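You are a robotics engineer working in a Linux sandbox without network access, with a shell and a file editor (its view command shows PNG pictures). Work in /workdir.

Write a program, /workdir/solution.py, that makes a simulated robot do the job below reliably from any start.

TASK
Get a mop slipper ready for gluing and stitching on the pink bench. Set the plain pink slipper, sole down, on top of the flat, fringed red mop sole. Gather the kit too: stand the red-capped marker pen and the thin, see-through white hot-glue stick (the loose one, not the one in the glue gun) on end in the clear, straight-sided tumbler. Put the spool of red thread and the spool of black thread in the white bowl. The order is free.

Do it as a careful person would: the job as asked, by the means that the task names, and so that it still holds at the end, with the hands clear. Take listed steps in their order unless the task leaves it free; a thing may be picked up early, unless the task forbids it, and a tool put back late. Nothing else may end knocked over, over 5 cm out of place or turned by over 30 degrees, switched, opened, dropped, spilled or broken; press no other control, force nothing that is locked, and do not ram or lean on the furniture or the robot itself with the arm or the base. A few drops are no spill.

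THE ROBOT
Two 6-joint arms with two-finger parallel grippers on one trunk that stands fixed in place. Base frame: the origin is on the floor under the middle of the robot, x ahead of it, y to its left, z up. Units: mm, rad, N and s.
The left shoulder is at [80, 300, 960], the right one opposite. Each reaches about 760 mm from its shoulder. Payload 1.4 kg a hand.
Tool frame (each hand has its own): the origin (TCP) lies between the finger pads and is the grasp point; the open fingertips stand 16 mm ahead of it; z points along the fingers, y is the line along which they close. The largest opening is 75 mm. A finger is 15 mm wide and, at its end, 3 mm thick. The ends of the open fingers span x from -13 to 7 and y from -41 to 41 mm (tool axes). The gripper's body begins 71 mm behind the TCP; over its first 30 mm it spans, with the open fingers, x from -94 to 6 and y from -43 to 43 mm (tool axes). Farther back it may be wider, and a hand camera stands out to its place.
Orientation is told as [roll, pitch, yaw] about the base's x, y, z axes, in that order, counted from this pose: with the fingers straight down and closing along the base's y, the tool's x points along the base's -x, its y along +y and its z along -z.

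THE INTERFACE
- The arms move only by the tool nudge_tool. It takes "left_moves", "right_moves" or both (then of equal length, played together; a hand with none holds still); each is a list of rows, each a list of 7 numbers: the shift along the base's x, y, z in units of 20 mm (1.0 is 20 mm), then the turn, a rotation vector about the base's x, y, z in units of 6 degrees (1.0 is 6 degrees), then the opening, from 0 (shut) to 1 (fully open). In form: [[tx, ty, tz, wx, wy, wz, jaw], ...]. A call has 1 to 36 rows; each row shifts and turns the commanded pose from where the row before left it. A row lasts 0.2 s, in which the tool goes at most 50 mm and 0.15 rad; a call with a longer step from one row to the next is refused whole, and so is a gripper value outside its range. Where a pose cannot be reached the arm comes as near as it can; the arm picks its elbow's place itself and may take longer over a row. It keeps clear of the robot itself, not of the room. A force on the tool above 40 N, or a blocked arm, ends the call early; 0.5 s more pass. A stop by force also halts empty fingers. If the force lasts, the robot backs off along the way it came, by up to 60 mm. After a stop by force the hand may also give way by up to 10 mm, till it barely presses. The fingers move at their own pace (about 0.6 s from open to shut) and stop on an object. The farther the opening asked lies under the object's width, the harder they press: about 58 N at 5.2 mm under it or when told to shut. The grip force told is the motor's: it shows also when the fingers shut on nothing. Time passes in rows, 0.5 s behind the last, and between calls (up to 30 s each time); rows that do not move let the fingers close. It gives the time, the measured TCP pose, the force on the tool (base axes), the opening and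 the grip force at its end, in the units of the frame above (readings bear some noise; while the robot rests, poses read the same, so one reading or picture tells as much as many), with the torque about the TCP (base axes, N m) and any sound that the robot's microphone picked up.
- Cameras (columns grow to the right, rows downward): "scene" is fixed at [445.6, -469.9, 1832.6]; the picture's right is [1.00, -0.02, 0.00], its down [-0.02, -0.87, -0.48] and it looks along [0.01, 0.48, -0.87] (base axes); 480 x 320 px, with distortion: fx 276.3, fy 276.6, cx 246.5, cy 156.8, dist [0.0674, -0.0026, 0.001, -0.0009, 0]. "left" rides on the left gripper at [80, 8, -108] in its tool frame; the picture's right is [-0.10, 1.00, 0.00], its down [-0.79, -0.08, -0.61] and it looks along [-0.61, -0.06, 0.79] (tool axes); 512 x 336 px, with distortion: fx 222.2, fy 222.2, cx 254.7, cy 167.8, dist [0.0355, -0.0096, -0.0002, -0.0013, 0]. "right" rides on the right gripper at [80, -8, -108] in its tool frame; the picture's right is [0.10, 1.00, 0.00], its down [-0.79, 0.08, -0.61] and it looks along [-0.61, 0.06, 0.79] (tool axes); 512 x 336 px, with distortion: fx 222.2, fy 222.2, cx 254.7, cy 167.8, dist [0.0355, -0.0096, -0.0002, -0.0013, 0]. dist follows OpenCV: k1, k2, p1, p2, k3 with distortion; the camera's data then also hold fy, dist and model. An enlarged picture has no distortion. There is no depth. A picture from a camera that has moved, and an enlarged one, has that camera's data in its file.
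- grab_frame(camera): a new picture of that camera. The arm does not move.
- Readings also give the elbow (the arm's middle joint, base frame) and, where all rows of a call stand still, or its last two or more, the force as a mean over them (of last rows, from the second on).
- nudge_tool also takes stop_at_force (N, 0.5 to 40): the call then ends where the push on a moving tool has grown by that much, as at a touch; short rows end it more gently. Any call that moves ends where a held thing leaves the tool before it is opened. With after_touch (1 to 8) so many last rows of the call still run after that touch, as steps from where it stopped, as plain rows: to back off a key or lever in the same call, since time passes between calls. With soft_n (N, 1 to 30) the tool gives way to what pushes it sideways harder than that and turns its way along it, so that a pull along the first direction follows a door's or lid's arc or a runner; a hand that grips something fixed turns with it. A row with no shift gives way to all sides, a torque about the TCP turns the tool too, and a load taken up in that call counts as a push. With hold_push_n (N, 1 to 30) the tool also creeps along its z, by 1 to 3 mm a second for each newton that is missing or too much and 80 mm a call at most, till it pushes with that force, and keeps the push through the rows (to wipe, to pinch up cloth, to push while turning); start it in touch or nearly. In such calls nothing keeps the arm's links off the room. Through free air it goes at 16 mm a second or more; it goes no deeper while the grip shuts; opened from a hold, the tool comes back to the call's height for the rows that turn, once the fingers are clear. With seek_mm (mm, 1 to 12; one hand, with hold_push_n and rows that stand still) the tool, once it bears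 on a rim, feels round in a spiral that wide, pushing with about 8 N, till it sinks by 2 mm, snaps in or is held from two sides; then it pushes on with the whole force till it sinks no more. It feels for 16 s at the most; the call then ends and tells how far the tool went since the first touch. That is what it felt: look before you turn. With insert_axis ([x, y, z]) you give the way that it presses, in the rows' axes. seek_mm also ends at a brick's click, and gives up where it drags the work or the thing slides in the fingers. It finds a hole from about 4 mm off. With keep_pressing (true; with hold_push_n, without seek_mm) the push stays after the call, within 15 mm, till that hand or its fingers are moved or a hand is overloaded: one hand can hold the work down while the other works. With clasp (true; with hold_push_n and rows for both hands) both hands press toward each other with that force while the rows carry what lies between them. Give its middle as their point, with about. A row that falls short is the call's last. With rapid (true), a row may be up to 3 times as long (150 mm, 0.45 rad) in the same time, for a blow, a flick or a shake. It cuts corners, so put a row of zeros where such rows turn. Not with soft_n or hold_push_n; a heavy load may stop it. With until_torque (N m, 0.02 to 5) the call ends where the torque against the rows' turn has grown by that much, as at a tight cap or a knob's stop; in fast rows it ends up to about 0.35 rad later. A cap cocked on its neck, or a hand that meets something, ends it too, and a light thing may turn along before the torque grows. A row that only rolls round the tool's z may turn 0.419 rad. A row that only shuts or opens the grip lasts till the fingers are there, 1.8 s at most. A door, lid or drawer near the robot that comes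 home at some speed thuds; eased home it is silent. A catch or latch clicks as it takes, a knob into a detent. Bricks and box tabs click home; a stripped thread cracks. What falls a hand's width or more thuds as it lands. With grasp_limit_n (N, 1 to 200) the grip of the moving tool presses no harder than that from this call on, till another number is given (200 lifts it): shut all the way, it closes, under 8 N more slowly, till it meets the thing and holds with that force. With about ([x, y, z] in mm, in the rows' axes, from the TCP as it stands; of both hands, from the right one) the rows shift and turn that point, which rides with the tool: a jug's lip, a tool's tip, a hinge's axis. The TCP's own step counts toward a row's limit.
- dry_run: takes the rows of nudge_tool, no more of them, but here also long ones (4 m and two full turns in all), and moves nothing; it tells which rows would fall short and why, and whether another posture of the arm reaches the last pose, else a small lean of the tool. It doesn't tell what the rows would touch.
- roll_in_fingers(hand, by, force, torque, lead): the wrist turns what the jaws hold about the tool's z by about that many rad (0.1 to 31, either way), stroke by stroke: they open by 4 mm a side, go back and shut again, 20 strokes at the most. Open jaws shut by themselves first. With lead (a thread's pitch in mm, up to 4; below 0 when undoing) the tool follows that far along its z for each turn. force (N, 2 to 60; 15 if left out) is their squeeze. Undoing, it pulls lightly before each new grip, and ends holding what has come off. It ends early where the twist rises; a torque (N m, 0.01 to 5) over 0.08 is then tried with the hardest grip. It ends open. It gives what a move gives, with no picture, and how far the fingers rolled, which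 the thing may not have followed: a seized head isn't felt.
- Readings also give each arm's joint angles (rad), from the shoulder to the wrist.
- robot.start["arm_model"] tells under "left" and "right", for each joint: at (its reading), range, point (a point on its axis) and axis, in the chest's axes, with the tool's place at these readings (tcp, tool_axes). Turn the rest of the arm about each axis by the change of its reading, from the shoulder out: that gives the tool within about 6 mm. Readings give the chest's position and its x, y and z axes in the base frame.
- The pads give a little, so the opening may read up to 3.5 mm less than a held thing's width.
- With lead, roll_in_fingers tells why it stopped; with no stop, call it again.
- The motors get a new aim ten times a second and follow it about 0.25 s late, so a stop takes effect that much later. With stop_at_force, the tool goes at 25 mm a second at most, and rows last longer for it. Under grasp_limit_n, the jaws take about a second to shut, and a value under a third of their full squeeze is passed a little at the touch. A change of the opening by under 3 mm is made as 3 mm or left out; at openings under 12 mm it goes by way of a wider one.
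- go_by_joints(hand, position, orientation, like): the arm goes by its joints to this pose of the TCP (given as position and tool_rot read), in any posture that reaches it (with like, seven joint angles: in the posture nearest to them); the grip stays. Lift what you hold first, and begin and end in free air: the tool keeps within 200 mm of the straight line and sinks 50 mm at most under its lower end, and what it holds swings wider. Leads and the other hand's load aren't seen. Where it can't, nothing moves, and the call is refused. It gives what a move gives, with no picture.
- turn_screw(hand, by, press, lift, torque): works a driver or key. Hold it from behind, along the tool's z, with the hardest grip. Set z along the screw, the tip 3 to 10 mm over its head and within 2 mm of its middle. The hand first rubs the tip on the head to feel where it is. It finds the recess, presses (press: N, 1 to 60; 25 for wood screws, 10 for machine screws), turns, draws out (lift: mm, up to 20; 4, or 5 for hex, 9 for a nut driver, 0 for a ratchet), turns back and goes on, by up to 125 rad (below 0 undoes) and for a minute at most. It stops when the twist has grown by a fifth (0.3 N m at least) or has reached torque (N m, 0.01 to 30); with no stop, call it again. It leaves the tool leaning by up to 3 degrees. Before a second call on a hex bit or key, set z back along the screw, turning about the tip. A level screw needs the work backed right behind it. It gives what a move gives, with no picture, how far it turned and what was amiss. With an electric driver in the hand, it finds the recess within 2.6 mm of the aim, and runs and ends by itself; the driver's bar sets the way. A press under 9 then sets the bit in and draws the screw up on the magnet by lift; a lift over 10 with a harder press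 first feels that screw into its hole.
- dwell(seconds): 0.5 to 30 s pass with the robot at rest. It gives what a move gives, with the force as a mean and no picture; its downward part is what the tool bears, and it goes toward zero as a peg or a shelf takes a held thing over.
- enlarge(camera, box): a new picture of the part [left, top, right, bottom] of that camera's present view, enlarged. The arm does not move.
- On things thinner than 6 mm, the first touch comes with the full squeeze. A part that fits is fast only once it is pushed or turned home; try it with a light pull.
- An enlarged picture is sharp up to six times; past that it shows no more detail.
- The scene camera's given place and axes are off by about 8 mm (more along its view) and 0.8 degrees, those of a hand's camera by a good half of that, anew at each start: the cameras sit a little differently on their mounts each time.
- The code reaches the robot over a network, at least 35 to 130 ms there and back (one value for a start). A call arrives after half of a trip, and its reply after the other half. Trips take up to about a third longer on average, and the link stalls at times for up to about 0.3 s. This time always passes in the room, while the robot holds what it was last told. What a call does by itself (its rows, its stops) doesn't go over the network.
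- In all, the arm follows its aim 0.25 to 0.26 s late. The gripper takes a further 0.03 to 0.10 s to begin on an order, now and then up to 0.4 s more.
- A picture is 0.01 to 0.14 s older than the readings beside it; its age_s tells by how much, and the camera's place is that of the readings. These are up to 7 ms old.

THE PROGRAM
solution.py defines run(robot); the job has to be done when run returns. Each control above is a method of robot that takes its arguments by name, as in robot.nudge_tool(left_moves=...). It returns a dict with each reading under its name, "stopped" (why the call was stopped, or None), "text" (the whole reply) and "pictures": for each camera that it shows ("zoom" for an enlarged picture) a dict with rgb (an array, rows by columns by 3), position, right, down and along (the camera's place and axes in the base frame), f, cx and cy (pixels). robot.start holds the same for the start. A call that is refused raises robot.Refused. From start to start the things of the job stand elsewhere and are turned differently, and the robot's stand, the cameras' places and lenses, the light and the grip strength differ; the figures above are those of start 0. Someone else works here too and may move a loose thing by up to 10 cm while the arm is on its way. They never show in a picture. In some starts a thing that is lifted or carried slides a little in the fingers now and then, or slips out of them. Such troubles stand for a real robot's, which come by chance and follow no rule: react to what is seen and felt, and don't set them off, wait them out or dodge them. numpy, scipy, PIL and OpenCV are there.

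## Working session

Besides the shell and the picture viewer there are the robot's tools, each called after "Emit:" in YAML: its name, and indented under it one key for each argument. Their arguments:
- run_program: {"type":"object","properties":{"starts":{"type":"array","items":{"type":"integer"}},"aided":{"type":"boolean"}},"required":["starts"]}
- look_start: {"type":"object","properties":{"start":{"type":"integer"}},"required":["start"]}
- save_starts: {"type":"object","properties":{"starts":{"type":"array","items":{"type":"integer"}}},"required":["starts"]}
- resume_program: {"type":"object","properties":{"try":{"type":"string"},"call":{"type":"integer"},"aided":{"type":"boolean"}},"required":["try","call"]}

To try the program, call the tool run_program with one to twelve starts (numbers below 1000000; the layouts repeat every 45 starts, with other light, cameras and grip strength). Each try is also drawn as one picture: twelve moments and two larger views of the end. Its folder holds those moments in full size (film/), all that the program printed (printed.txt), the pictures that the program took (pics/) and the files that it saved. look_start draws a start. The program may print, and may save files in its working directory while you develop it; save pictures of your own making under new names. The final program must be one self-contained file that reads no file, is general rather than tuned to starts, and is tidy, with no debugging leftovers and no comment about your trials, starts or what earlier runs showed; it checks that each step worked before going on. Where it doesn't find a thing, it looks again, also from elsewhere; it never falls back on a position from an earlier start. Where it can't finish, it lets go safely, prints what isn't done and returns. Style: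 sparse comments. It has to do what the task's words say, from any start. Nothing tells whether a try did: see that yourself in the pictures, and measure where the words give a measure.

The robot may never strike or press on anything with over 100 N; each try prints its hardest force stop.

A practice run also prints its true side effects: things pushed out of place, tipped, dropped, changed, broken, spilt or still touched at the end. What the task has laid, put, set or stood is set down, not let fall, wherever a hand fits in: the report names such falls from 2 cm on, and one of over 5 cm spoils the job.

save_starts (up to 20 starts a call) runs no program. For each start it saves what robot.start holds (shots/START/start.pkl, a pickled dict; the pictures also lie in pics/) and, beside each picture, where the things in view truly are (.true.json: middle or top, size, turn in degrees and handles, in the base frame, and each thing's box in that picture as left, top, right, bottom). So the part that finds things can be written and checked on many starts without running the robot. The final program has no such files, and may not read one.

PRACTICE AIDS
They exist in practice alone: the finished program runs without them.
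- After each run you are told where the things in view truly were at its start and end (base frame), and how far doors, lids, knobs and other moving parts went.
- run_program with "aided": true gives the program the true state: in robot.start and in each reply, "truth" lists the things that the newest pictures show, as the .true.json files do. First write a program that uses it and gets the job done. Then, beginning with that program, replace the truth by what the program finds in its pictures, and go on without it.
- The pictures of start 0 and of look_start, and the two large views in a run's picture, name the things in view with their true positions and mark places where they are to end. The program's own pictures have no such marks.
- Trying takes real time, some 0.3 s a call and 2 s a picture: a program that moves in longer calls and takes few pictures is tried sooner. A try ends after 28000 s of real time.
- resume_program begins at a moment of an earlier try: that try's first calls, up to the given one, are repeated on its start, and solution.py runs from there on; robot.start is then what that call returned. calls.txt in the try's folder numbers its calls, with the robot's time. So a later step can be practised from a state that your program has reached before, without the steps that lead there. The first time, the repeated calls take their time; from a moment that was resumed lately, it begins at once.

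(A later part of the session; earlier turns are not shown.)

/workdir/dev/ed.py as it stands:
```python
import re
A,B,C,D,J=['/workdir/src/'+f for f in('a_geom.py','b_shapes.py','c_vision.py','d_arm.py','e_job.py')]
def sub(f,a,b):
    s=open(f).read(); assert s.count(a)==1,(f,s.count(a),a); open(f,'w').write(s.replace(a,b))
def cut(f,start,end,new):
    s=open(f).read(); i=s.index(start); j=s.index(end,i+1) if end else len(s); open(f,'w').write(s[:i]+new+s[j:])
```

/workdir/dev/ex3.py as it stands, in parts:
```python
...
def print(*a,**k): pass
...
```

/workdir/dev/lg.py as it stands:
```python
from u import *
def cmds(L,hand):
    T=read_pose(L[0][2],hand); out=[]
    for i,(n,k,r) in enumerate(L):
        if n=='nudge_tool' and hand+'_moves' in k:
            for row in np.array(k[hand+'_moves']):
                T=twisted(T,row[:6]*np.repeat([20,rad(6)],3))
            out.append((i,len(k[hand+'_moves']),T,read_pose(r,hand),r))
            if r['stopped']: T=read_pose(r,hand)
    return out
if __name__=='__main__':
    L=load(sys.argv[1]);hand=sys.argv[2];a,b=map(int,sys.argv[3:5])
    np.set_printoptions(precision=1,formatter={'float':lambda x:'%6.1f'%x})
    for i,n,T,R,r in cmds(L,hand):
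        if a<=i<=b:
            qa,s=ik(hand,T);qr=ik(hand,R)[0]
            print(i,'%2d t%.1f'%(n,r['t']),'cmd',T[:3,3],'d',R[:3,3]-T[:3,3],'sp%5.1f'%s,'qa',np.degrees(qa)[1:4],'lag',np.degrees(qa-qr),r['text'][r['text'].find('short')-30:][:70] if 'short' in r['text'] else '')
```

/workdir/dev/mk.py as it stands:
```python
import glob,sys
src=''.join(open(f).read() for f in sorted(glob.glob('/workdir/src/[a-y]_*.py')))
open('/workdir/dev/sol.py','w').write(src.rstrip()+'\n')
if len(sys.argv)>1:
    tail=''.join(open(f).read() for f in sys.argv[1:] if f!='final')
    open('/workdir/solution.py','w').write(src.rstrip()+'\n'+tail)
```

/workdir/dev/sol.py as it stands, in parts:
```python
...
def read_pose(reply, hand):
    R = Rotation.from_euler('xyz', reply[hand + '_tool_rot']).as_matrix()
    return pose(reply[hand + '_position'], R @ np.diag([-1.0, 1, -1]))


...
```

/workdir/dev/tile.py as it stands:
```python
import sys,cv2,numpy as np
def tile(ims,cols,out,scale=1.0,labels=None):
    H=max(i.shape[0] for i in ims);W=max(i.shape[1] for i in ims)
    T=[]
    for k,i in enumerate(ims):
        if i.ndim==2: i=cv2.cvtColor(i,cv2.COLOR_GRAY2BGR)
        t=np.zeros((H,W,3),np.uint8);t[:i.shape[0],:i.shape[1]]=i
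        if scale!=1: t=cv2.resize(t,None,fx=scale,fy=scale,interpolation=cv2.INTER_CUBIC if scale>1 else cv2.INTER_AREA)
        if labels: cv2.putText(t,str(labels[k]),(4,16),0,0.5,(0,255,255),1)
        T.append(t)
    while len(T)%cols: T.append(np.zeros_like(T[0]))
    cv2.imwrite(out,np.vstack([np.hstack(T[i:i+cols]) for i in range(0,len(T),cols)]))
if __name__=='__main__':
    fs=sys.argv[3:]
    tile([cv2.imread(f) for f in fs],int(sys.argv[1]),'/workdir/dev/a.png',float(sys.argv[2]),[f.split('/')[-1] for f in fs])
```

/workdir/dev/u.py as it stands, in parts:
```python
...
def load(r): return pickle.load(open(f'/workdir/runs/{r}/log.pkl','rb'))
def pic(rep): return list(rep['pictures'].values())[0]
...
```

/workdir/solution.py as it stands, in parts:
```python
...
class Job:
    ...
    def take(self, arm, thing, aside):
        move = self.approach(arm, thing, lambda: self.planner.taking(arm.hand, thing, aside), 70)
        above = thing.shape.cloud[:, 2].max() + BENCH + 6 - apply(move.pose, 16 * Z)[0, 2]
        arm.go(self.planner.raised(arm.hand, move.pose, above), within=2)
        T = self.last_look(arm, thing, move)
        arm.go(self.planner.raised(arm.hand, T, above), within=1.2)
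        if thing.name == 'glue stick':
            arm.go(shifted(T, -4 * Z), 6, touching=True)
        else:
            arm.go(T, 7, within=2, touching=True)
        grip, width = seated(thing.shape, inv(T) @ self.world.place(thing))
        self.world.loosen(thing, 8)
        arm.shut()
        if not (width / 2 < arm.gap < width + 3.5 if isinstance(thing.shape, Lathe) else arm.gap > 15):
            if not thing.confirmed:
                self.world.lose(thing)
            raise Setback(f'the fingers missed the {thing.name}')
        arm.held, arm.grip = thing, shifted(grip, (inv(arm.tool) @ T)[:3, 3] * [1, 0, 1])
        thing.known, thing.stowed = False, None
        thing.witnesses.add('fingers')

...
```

Emit:
run_program:
  starts: [6498,6363,5418,6543,6588,6564,6609]
  aided: true

```text
start 6498: the program ran to its end; ended at 409 s after 220 calls; force stops 0; side effects: none; picture: runs/054_start6498/film.png
truly, at the start (base frame, mm): thread spool middle [780.0, 11.0, 821.0], turned 148.0 degrees; white bowl middle [590.0, 30.0, 831.0], turned 0.0 degrees; thread spool middle [636.0, -86.0, 821.0], turned 143.0 degrees; glue stick middle [535.0, -114.0, 803.0], turned -46.0 degrees; tumbler middle [777.0, -182.0, 855.0], turned -163.0 degrees; marker pen middle [527.0, -275.0, 809.0], turned 68.0 degrees; right-foot plain slipper middle [650.0, 211.0, 834.0], turned 0.0 degrees; mop sole middle [701.0, 420.0, 808.0], turned 20.0 degrees; craft drawer middle [720.0, 300.0, 673.0], slid to 0.0 (shut 0.0, open 340.0); mending drawer middle [720.0, -233.0, 673.0], slid to 0.0 (shut 0.0, open 340.0)
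truly, at the end (base frame, mm): thread spool middle [573.0, 20.0, 828.0], turned -155.0 degrees; white bowl middle [590.0, 30.0, 831.0], turned -1.0 degrees; thread spool middle [608.0, 40.0, 828.0], turned 130.0 degrees; glue stick middle [792.0, -186.0, 857.0], turned -167.0 degrees; tumbler middle [777.0, -182.0, 855.0], turned -163.0 degrees; marker pen middle [771.0, -176.0, 877.0], turned -2.0 degrees; right-foot plain slipper middle [696.0, 418.0, 850.0], turned 20.0 degrees; mop sole middle [701.0, 420.0, 808.0], turned 20.0 degrees
truly, parts that move: craft drawer slides from 0 (shut) to 340 (open) mm: 0 at the start, 0 to 0 on the way, 0 at the end; mending drawer slides from 0 (shut) to 340 (open) mm: 0 at the start, 0 to 0 on the way, 0 at the end; glue gun trigger slides from 0 (shut) to 14 (open) mm: -0 at the start, -0 to -0 on the way, -0 at the end

start 6363: the program ran to its end; ended at 376 s after 190 calls; force stops 0; side effects: none; picture: runs/054_start6363/film.png
truly, at the start (base frame, mm): thread spool middle [780.0, 11.0, 821.0], turned 148.0 degrees; white bowl middle [590.0, 30.0, 831.0], turned 0.0 degrees; thread spool middle [636.0, -86.0, 821.0], turned 143.0 degrees; glue stick middle [535.0, -114.0, 803.0], turned -46.0 degrees; tumbler middle [777.0, -182.0, 855.0], turned -163.0 degrees; marker pen middle [527.0, -275.0, 809.0], turned 68.0 degrees; right-foot plain slipper middle [650.0, 211.0, 834.0], turned 0.0 degrees; mop sole middle [701.0, 420.0, 808.0], turned 20.0 degrees; craft drawer middle [720.0, 300.0, 673.0], slid to 0.0 (shut 0.0, open 340.0); mending drawer middle [720.0, -233.0, 673.0], slid to 0.0 (shut 0.0, open 340.0)
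truly, at the end (base frame, mm): thread spool middle [794.0, 26.0, 814.0], turned 138.0 degrees; white bowl middle [592.0, 30.0, 831.0], turned -4.0 degrees; thread spool middle [585.0, 21.0, 821.0], turned 141.0 degrees; glue stick middle [779.0, -173.0, 855.0], turned -78.0 degrees; tumbler middle [777.0, -182.0, 855.0], turned -163.0 degrees; marker pen middle [769.0, -185.0, 877.0], turned 38.0 degrees; right-foot plain slipper middle [695.0, 417.0, 850.0], turned 20.0 degrees; mop sole middle [701.0, 420.0, 808.0], turned 20.0 degrees
truly, parts that move: craft drawer slides from 0 (shut) to 340 (open) mm: 0 at the start, 0 to 0 on the way, 0 at the end; mending drawer slides from 0 (shut) to 340 (open) mm: 0 at the start, 0 to 0 on the way, 0 at the end; glue gun trigger slides from 0 (shut) to 14 (open) mm: -0 at the start, -0 to -0 on the way, -0 at the end
Not done: the red spool is not in its place (bowl).

start 5418: the program ran to its end; ended at 407 s after 221 calls; force stops 0; side effects: none; picture: runs/054_start5418/film.png
truly, at the start (base frame, mm): thread spool middle [780.0, 11.0, 821.0], turned 148.0 degrees; white bowl middle [590.0, 30.0, 831.0], turned 0.0 degrees; thread spool middle [636.0, -86.0, 821.0], turned 143.0 degrees; glue stick middle [535.0, -114.0, 803.0], turned -46.0 degrees; tumbler middle [777.0, -182.0, 855.0], turned -163.0 degrees; marker pen middle [527.0, -275.0, 809.0], turned 68.0 degrees; right-foot plain slipper middle [650.0, 211.0, 834.0], turned 0.0 degrees; mop sole middle [701.0, 420.0, 808.0], turned 20.0 degrees; craft drawer middle [720.0, 300.0, 673.0], slid to 0.0 (shut 0.0, open 340.0); mending drawer middle [720.0, -233.0, 673.0], slid to 0.0 (shut 0.0, open 340.0)
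truly, at the end (base frame, mm): thread spool middle [584.0, 40.0, 821.0], turned -155.0 degrees; white bowl middle [590.0, 30.0, 831.0], turned 0.0 degrees; thread spool middle [595.0, 11.0, 821.0], turned 115.0 degrees; glue stick middle [794.0, -188.0, 857.0], turned -158.0 degrees; tumbler middle [777.0, -182.0, 855.0], turned -163.0 degrees; marker pen middle [770.0, -186.0, 877.0], turned 22.0 degrees; right-foot plain slipper middle [700.0, 419.0, 850.0], turned 20.0 degrees; mop sole middle [701.0, 420.0, 808.0], turned 20.0 degrees
truly, parts that move: craft drawer slides from 0 (shut) to 340 (open) mm: 0 at the start, 0 to 0 on the way, 0 at the end; mending drawer slides from 0 (shut) to 340 (open) mm: 0 at the start, 0 to 0 on the way, 0 at the end; glue gun trigger slides from 0 (shut) to 14 (open) mm: -0 at the start, -0 to -0 on the way, -0 at the end; loaded glue stick slides from 0 (shut) to 80 (open) mm: 0 at the start, 0 to 0 on the way, 0 at the end

start 6543: the program ran to its end; ended at 469 s after 250 calls; force stops 0; side effects: none; picture: runs/054_start6543/film.png
truly, at the start (base frame, mm): thread spool middle [780.0, 11.0, 821.0], turned 148.0 degrees; white bowl middle [590.0, 30.0, 831.0], turned 0.0 degrees; thread spool middle [636.0, -86.0, 821.0], turned 143.0 degrees; glue stick middle [535.0, -114.0, 803.0], turned -46.0 degrees; tumbler middle [777.0, -182.0, 855.0], turned -163.0 degrees; marker pen middle [527.0, -275.0, 809.0], turned 68.0 degrees; right-foot plain slipper middle [650.0, 211.0, 834.0], turned 0.0 degrees; mop sole middle [701.0, 420.0, 808.0], turned 20.0 degrees; craft drawer middle [720.0, 300.0, 673.0], slid to 0.0 (shut 0.0, open 340.0); mending drawer middle [720.0, -233.0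, 673.0], slid to 0.0 (shut 0.0, open 340.0)
truly, at the end (base frame, mm): thread spool middle [586.0, 38.0, 821.0], turned -54.0 degrees; white bowl middle [590.0, 30.0, 831.0], turned 0.0 degrees; thread spool middle [590.0, 14.0, 821.0], turned 126.0 degrees; glue stick middle [771.0, -199.0, 858.0], turned 46.0 degrees; tumbler middle [777.0, -182.0, 855.0], turned -163.0 degrees; marker pen middle [771.0, -174.0, 877.0], turned 21.0 degrees; right-foot plain slipper middle [697.0, 422.0, 850.0], turned 20.0 degrees; mop sole middle [702.0, 419.0, 808.0], turned 20.0 degrees
truly, parts that move: craft drawer slides from 0 (shut) to 340 (open) mm: 0 at the start, 0 to 0 on the way, 0 at the end; mending drawer slides from 0 (shut) to 340 (open) mm: 0 at the start, 0 to 0 on the way, 0 at the end; glue gun trigger slides from 0 (shut) to 14 (open) mm: -0 at the start, -0 to -0 on the way, -0 at the end; loaded glue stick slides from 0 (shut) to 80 (open) mm: 0 at the start, 0 to 0 on the way, 0 at the end; glue gun switch slides from 0 (shut) to 12 (open) mm: 0 at the start, 0 to 0 on the way, 0 at the end

start 6588: the program ran to its end; ended at 464 s after 242 calls; force stops 0; side effects: none; picture: runs/054_start6588/film.png
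truly, at the start (base frame, mm): thread spool middle [780.0, 11.0, 821.0], turned 148.0 degrees; white bowl middle [590.0, 30.0, 831.0], turned 0.0 degrees; thread spool middle [636.0, -86.0, 821.0], turned 143.0 degrees; glue stick middle [535.0, -114.0, 803.0], turned -46.0 degrees; tumbler middle [777.0, -182.0, 855.0], turned -163.0 degrees; marker pen middle [527.0, -275.0, 809.0], turned 68.0 degrees; right-foot plain slipper middle [650.0, 211.0, 834.0], turned 0.0 degrees; mop sole middle [701.0, 420.0, 808.0], turned 20.0 degrees; craft drawer middle [720.0, 300.0, 673.0], slid to 0.0 (shut 0.0, open 340.0); mending drawer middle [720.0, -233.0, 673.0], slid to 0.0 (shut 0.0, open 340.0)
truly, at the end (base frame, mm): thread spool middle [574.0, 20.0, 828.0], turned 77.0 degrees; white bowl middle [590.0, 30.0, 831.0], turned 0.0 degrees; thread spool middle [603.0, 38.0, 828.0], turned 135.0 degrees; tumbler middle [777.0, -182.0, 855.0], turned -163.0 degrees; marker pen middle [775.0, -171.0, 877.0], turned 27.0 degrees; right-foot plain slipper middle [699.0, 421.0, 850.0], turned 21.0 degrees; mop sole middle [701.0, 420.0, 808.0], turned 20.0 degrees
truly, parts that move: craft drawer slides from 0 (shut) to 340 (open) mm: 0 at the start, 0 to 0 on the way, 0 at the end; mending drawer slides from 0 (shut) to 340 (open) mm: 0 at the start, 0 to 0 on the way, 0 at the end; glue gun trigger slides from 0 (shut) to 14 (open) mm: -0 at the start, -0 to -0 on the way, -0 at the end; loaded glue stick slides from 0 (shut) to 80 (open) mm: 0 at the start, 0 to 0 on the way, 0 at the end

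start 6564: the program ran to its end; ended at 613 s after 332 calls; force stops 0; side effects: none; picture: runs/054_start6564/film.png
truly, at the start (base frame, mm): thread spool middle [764.0, -13.0, 821.0], turned -22.0 degrees; white bowl middle [521.0, 82.0, 831.0], turned 87.0 degrees; thread spool middle [542.0, -188.0, 821.0], turned 112.0 degrees; glue stick middle [466.0, -164.0, 803.0], turned 77.0 degrees; tumbler middle [674.0, -95.0, 855.0], turned -120.0 degrees; marker pen middle [523.0, -300.0, 809.0], turned 57.0 degrees; right-foot plain slipper middle [600.0, 261.0, 834.0], turned 0.0 degrees; mop sole middle [583.0, 486.0, 808.0], turned 2.0 degrees; craft drawer middle [670.0, 350.0, 673.0], slid to 0.0 (shut 0.0, open 340.0); mending drawer middle [670.0, -183.0, 673.0], slid to 0.0 (shut 0.0, open 340.0)
truly, at the end (base frame, mm): thread spool middle [716.0, 55.0, 814.0], turned -63.0 degrees; white bowl middle [519.0, 84.0, 831.0], turned 86.0 degrees; thread spool middle [527.0, 104.0, 828.0], turned 139.0 degrees; tumbler middle [674.0, -95.0, 855.0], turned -120.0 degrees; marker pen middle [671.0, -106.0, 877.0], turned 4.0 degrees; right-foot plain slipper middle [579.0, 485.0, 850.0], turned 1.0 degrees; mop sole middle [583.0, 486.0, 808.0], turned 2.0 degrees
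truly, parts that move: craft drawer slides from 0 (shut) to 340 (open) mm: 0 at the start, 0 to 0 on the way, 0 at the end; mending drawer slides from 0 (shut) to 340 (open) mm: 0 at the start, 0 to 0 on the way, 0 at the end; glue gun trigger slides from 0 (shut) to 14 (open) mm: -0 at the start, -0 to -0 on the way, -0 at the end; loaded glue stick slides from 0 (shut) to 80 (open) mm: 0 at the start, 0 to 0 on the way, 0 at the end; glue gun switch slides from 0 (shut) to 12 (open) mm: 0 at the start, 0 to 0 on the way, 0 at the end
Not done: the red spool is not in its place (bowl).

start 6609: the program ran to its end; ended at 374 s after 203 calls; force stops 0; side effects: none; picture: runs/054_start6609/film.png
truly, at the start (base frame, mm): thread spool middle [764.0, -13.0, 821.0], turned -22.0 degrees; white bowl middle [521.0, 82.0, 831.0], turned 87.0 degrees; thread spool middle [542.0, -188.0, 821.0], turned 112.0 degrees; glue stick middle [466.0, -164.0, 803.0], turned 77.0 degrees; tumbler middle [674.0, -95.0, 855.0], turned -120.0 degrees; marker pen middle [523.0, -300.0, 809.0], turned 57.0 degrees; right-foot plain slipper middle [600.0, 261.0, 834.0], turned 0.0 degrees; mop sole middle [583.0, 486.0, 808.0], turned 2.0 degrees; craft drawer middle [670.0, 350.0, 673.0], slid to 0.0 (shut 0.0, open 340.0); mending drawer middle [670.0, -183.0, 673.0], slid to 0.0 (shut 0.0, open 340.0)
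truly, at the end (base frame, mm): thread spool middle [514.0, 88.0, 821.0], turned -112.0 degrees; white bowl middle [521.0, 82.0, 831.0], turned 87.0 degrees; thread spool middle [526.0, 102.0, 828.0], turned 139.0 degrees; glue stick middle [689.0, -95.0, 857.0], turned -162.0 degrees; tumbler middle [674.0, -95.0, 855.0], turned -120.0 degrees; marker pen middle [665.0, -91.0, 877.0], turned -27.0 degrees; right-foot plain slipper middle [586.0, 483.0, 850.0], turned 0.0 degrees; mop sole middle [583.0, 486.0, 808.0], turned 2.0 degrees
truly, parts that move: craft drawer slides from 0 (shut) to 340 (open) mm: 0 at the start, 0 to 0 on the way, 0 at the end; mending drawer slides from 0 (shut) to 340 (open) mm: 0 at the start, 0 to 0 on the way, 0 at the end; glue gun trigger slides from 0 (shut) to 14 (open) mm: -0 at the start, -0 to -0 on the way, -0 at the end; loaded glue stick slides from 0 (shut) to 80 (open) mm: 0 at the start, 0 to 0 on the way, 0 at the end; glue gun switch slides from 0 (shut) to 12 (open) mm: 0 at the start, 0 to 0 on the way, 0 at the end
```

```bash
cd /workdir/dev; python3 mk.py final; python3 dr.py 054 | grep -v "take right c[34]" | cut -c1-140; grep -n "choose\|SETBACK" ../runs/054_start6564/notes.txt | cut -c1-150 | tail -n +5
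```

```text
054_start5418 layout 18 
  160 draw right c69.5 pitch72 dist 784 [780.0, 11.0, 821.0] tilt 0 -> (array([-13., -12.,  -7.]), 90) 
  176 draw right c28.6 pitch63 dist 768 [767.0, -1.0, 814.0] tilt 90 -> (array([-48., -23.,   9.]), 179) 
  193 take right c11.5 pitch60 dist 753 [754.0, -7.0, 816.0] tilt 95 -> None 
054_start6363 layout 18 Not done: the red spool is not in its place (bowl).
  153 draw right c91.4 pitch72 dist 784 [780.0, 11.0, 821.0] tilt 0 -> (array([-5., -1.,  0.]), 0) 
  169 draw right c47.4 pitch72 dist 779 [775.0, 10.0, 821.0] tilt 0 -> (array([19., 16., -7.]), 90) 
054_start6498 layout 18 
  155 draw right c92.5 pitch72 dist 784 [780.0, 11.0, 821.0] tilt 0 -> (array([ -7., -36.,  -7.]), 90) 
  172 draw right c19.6 pitch63 dist 764 [773.0, -25.0, 814.0] tilt 90 -> (array([-37., -13.,   7.]), 180) 
  188 take right c12.8 pitch60 dist 725 [736.0, -38.0, 821.0] tilt 180 -> None 
054_start6543 layout 18 
  152 draw right c58.3 pitch72 dist 784 [780.0, 11.0, 821.0] tilt 0 -> (array([-16.,  -1.,  -7.]), 90) 
  169 draw right c46.0 pitch63 dist 769 [764.0, 10.0, 814.0] tilt 90 -> (array([-29., -10.,   7.]), 180) 
  184 draw right c9.1 pitch63 dist 739 [735.0, 0.0, 821.0] tilt 180 -> (array([-45., -54.,   1.]), 180) 
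  201 take right c5.4 pitch57 dist 679 [693.0, -54.0, 822.0] tilt 179 -> None [' in go something is in the way']
054_start6564 layout 39 Not done: the red spool is not in its place (bowl).
  163 draw left c24.7 pitch69 dist 770 [764.0, -13.0, 821.0] tilt 0 -> (array([-14.,  10.,  -7.]), 90) 
  180 draw left c28.9 pitch63 dist 754 [750.0, -3.0, 814.0] tilt 90 -> (array([-23.,  33.,   0.]), 90) 
  198 draw left c23.1 pitch60 dist 720 [727.0, 30.0, 814.0] tilt 90 -> (array([-13.,  21.,   0.]), 90) 
  215 take left c22.4 pitch54 dist 700 [714.0, 51.0, 814.0] tilt 90 -> (array([0., 1., 0.]), 90) [' in take the fingers missed the red spool
  237 take left c22.2 pitch54 dist 699 [714.0, 52.0, 814.0] tilt 90 -> (array([0., 1., 0.]), 90) [' in take the fingers missed the red spool
  268 take left c22.0 pitch54 dist 699 [714.0, 53.0, 814.0] tilt 90 -> (array([ 3., -2.,  0.]), 90) [' in take the fingers missed the red sp
  287 take left c21.8 pitch54 dist 703 [717.0, 51.0, 814.0] tilt 90 -> (array([-3.,  6.,  0.]), 90) [' in take the fingers missed the red sp
  309 take left c20.5 pitch54 dist 698 [714.0, 57.0, 814.0] tilt 90 -> (array([ 2., -2.,  0.]), 90) [' in take the fingers missed the red sp
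054_start6588 layout 18 
  165 draw right c60.5 pitch72 dist 784 [780.0, 11.0, 821.0] tilt 0 -> (array([-18.,  -8.,  -7.]), 90) 
  185 draw right c30.1 pitch60 dist 765 [762.0, 3.0, 814.0] tilt 90 -> (array([-27., -17.,   7.]), 180) 
  200 draw right c7.8 pitch63 dist 733 [735.0, -14.0, 821.0] tilt 180 -> (array([-28., -28.,   1.]), 180) 
  215 take right c6.0 pitch57 dist 697 [708.0, -42.0, 822.0] tilt 179 -> None 
054_start6609 layout 39 
  159 draw left c26.3 pitch71 dist 770 [764.0, -13.0, 821.0] tilt 0 -> (array([-17.,  22.,   0.]), 0) 
  176 take left c17.9 pitch66 dist 746 [747.0, 9.0, 821.0] tilt 0 -> None 
252:154 choose  -> [left,red spool,draw] 
286:170 choose  -> [left,red spool,draw] 
321:188 choose  -> [left,red spool,draw] 
354:205 choose  -> [left,red spool,direct] 
375:220 SETBACK in take the fingers missed the red spool
386:225 choose  -> [left,red spool,direct] 
406:242 SETBACK in take the fingers missed the red spool
417:247 choose  -> [left,red spool,direct] 
431:254 SETBACK in look the red spool is not where it was
441:258 choose  -> [left,red spool,direct] 
461:274 SETBACK in take the fingers missed the red spool
472:279 choose  -> [left,red spool,direct] 
492:294 SETBACK in take the fingers missed the red spool
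503:299 choose  -> [left,red spool,direct] 
523:314 SETBACK in take the fingers missed the red spool
532:319 choose  ->  
560:332 choose  ->  
```

```bash
cd /workdir/dev; sed -n 354,378p ../runs/054_start6564/notes.txt | grep -v "fuse \[scene" | cut -c1-170; sed -n 516,524p ../runs/054_start6564/notes.txt | cut -c1-170; python3 lg.py 054_start6564 left 215 221; python3 - <<'EOF'
from u import *
L=load('054_start6564')
print(read_pose(L[218][2],'left'), [ (L[i][2]['left_moment'],L[i][2]['left_ft_force']) for i in range(215,220)])
print([t for t in L[213][2]['truth'] if t['name']=='thread spool'])
ims=[cv2.resize(np.uint8(pic(L[i][2])['rgb'])[:,:,::-1],(768,512),interpolation=cv2.INTER_CUBIC) for i in (213,214)]
cv2.imwrite('a.png',np.hstack(ims))
EOF
```

```text
205 choose  -> [left,red spool,direct] 
205 taking [left,red spool,False] -> Move(c19.5 p[707.3  53.2 823.3] pitch54 gap70) 
206 set_jaw [70] ->  gap 69.6 at [231.8 300.5 977. ]
207 travel [left,[707.3  53.2 893.3]] ->  err [-1.9  1.9  3.6] gap 69.6 
209 fuse [left] -> red s:[0.62,0.96] 
209 search [red spool,140] -> [0.59,lying,[712.5  48.1 800. ]] 
209 look [left,red spool] ->  
209 taking [left,red spool,False] -> Move(c22.4 p[707.1  53.2 823.3] pitch54 gap70) 
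210 go [[707.1  53.2 893.3]] ->  err [-0.4  0.6 -0. ] F [-5.9, 1.4, 0.5] gap 69.6 n=2 
210 approach [left,red spool,f,70] -> Move(c22.4 p[707.1  53.2 823.3] pitch54 gap70) 
213 go [[707.1  53.2 843.4]] ->  err [ 1.7 -0.7  0.5] F [4.0, -2.6, -0.8] gap 69.6 n=2 
215 fuse [left] -> red s:[0.29,0.62] 
215 search [red spool,140] -> [0.33,lying,[724.1  31.7 800. ]] 
215 look [left,red spool] ->  
215 last_look [left,red spool,Move(c22.4 p[707.1  53.2 823.3] pitch54 gap70)] -> [707.1  53.2 823.3] 
217 go [[707.1  53.2 843.4]] ->  err [ 0.7  0.3 -2.1] F [7.2, -2.2, 0.0] gap 69.6 n=1.2 
218 go [[707.1  53.2 823.3],7] ->  err [-0.1  0.5  1.2] F [-1.9, 1.7, 1.8] gap 69.6 n=2 
219 set_jaw [0] ->  gap 48.0 at [708.2  52.8 821.3]
220 set_jaw [0] ->  gap 48.0 at [708.2  52.8 821.3]
220 SETBACK in take the fingers missed the red spool
221 set_jaw [70] ->  gap 70.1 at [710.5  53.3 823. ]
222 go [[710.5  53.3 873. ],12] ->  err [ -8.9   2.2 -15.2] F [1.0, 0.5, -1.8] gap 70.1 n=None 
223 travel [left,[235. 300. 975.]] ->  err [-0.5  0.1 -0.2] gap 70.1 
309 search [red spool,140] -> [0.32,lying,[718.5  42.9 800. ]] 
309 look [left,red spool] ->  
309 last_look [left,red spool,Move(c20.5 p[706.8  58.9 823.3] pitch54 gap70)] -> [706.8  58.9 823.3] 
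310 go [[706.8  58.9 843.4]] ->  err [0.1 0.8 2. ] F [-9.6, 2.2, 0.7] gap 69.6 n=1.2 
312 go [[706.8  58.9 823.3],7] ->  err [ 0.4  0.4 -0.4] F [-2.4, 0.7, 0.6] gap 69.6 n=2 
313 set_jaw [0] ->  gap 47.3 at [708.5  58.9 821.5]
314 set_jaw [0] ->  gap 47.5 at [708.5  58.9 821.5]
314 SETBACK in take the fingers missed the red spool
315 set_jaw [70] ->  gap 70.3 at [710.2  59.9 822.7]
215  2 t420.8 cmd [ 712.2   57.2  844.8] d [   0.4   -0.5    3.5] sp  6.1 qa [  74.8   17.7   34.4] lag [  -0.0    0.6   -0.8    0.6   -0.2   -0.2] 
216  2 t421.7 cmd [ 709.1   54.2  833.9] d [   1.9    1.6    6.0] sp  7.8 qa [  74.8   19.9   32.6] lag [  -0.2    0.5    0.0    0.1    0.1    0.1] 
217  5 t423.3 cmd [ 708.6   51.8  818.6] d [   1.0    2.7    5.0] sp  2.6 qa [  80.1   11.5   37.6] lag [  -0.3    2.7   -4.9    3.2   -0.1    0.0] 
218  2 t425.0 cmd [ 708.6   51.8  818.6] d [   2.1    1.6    1.9] sp  2.6 qa [  80.1   11.5   37.6] lag [  -0.2    0.7   -1.4    1.4   -0.3   -0.0] 
219  2 t425.9 cmd [ 708.6   51.8  818.6] d [   2.1    1.6    1.9] sp  2.6 qa [  80.1   11.5   37.6] lag [  -0.2    0.7   -1.4    1.4   -0.3   -0.0] 
220  2 t427.1 cmd [ 708.6   51.8  818.6] d [   5.3    3.7    4.3] sp  2.6 qa [  80.1   11.5   37.6] lag [  -0.4    1.1   -2.2    2.6    0.3   -0.1] 
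221  8 t429.2 cmd [ 706.4   53.4  873.4] d [  -2.3    3.6  -16.1] sp  4.4 qa [  72.7   15.0   39.6] lag [  -0.2   -0.1   -2.7    1.5    0.0   -0.1] 
[[ -0.26   0.75   0.61 710.7 ]
 [  0.57   0.62  -0.53  53.4 ]
 [ -0.78   0.21  -0.59 820.5 ]
 [  0.     0.     0.     1.  ]] [([-0.03, -0.04, -0.02], [-4.3, 1.6, 0.3]), ([0.01, 0.08, 0.03], [7.2, -2.2, 0.0]), ([0.0, 0.0, 0.0], [-1.9, 1.7, 1.8]), ([-0.04, -0.05, -0.03], [2.9, -0.7, 0.1]), ([-0.02, -0.03, -0.02], [2.2, -0.9, 0.0])]
[{'name': 'thread spool', 'centre': [714.0, 51.0, 814.0], 'size': [28.0, 28.0, 43.0], 'yaw': -67.0, 'tilt': 90, 'foot_top_z': [798.0, 830.0]}, {'name': 'thread spool', 'centre': [527.0, 104.0, 828.0], 'size': [28.0, 28.0, 43.0], 'yaw': 139.0, 'tilt': 0, 'foot_top_z': [807.0, 850.0]}]
```

View /workdir/dev/a.png

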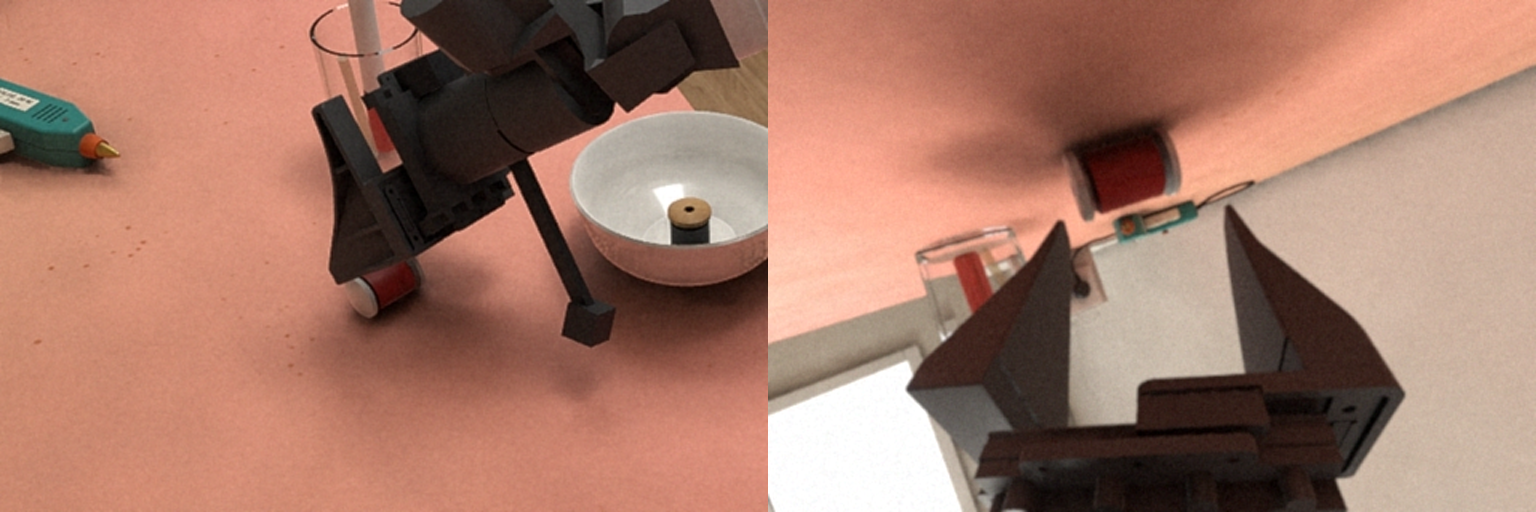

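```bash
cd /workdir/dev; python3 - <<'EOF'
from ed import *
sub(J,"arm.gap < width + 3.5 if","arm.gap < 1.12 * width + 2 if")
EOF
python3 mk.py final; awk 'length>120' ../solution.py; cd ..; python3 -m pyflakes solution.py 2>&1 | head; grep -n "open(\|pickle\|truth" solution.py; tail -8 solution.py; cp -r src src_bak12; cp solution.py solution_055.py.bak
```

```text
python3.13: No module named pyflakes
def run(robot):
    job = Job(robot)
    job.work()
    for thing in job.items:
        if not thing.done:
            print(f'Not done: the {thing.name} is not in its place ({GOALS[thing.name]}).')
```

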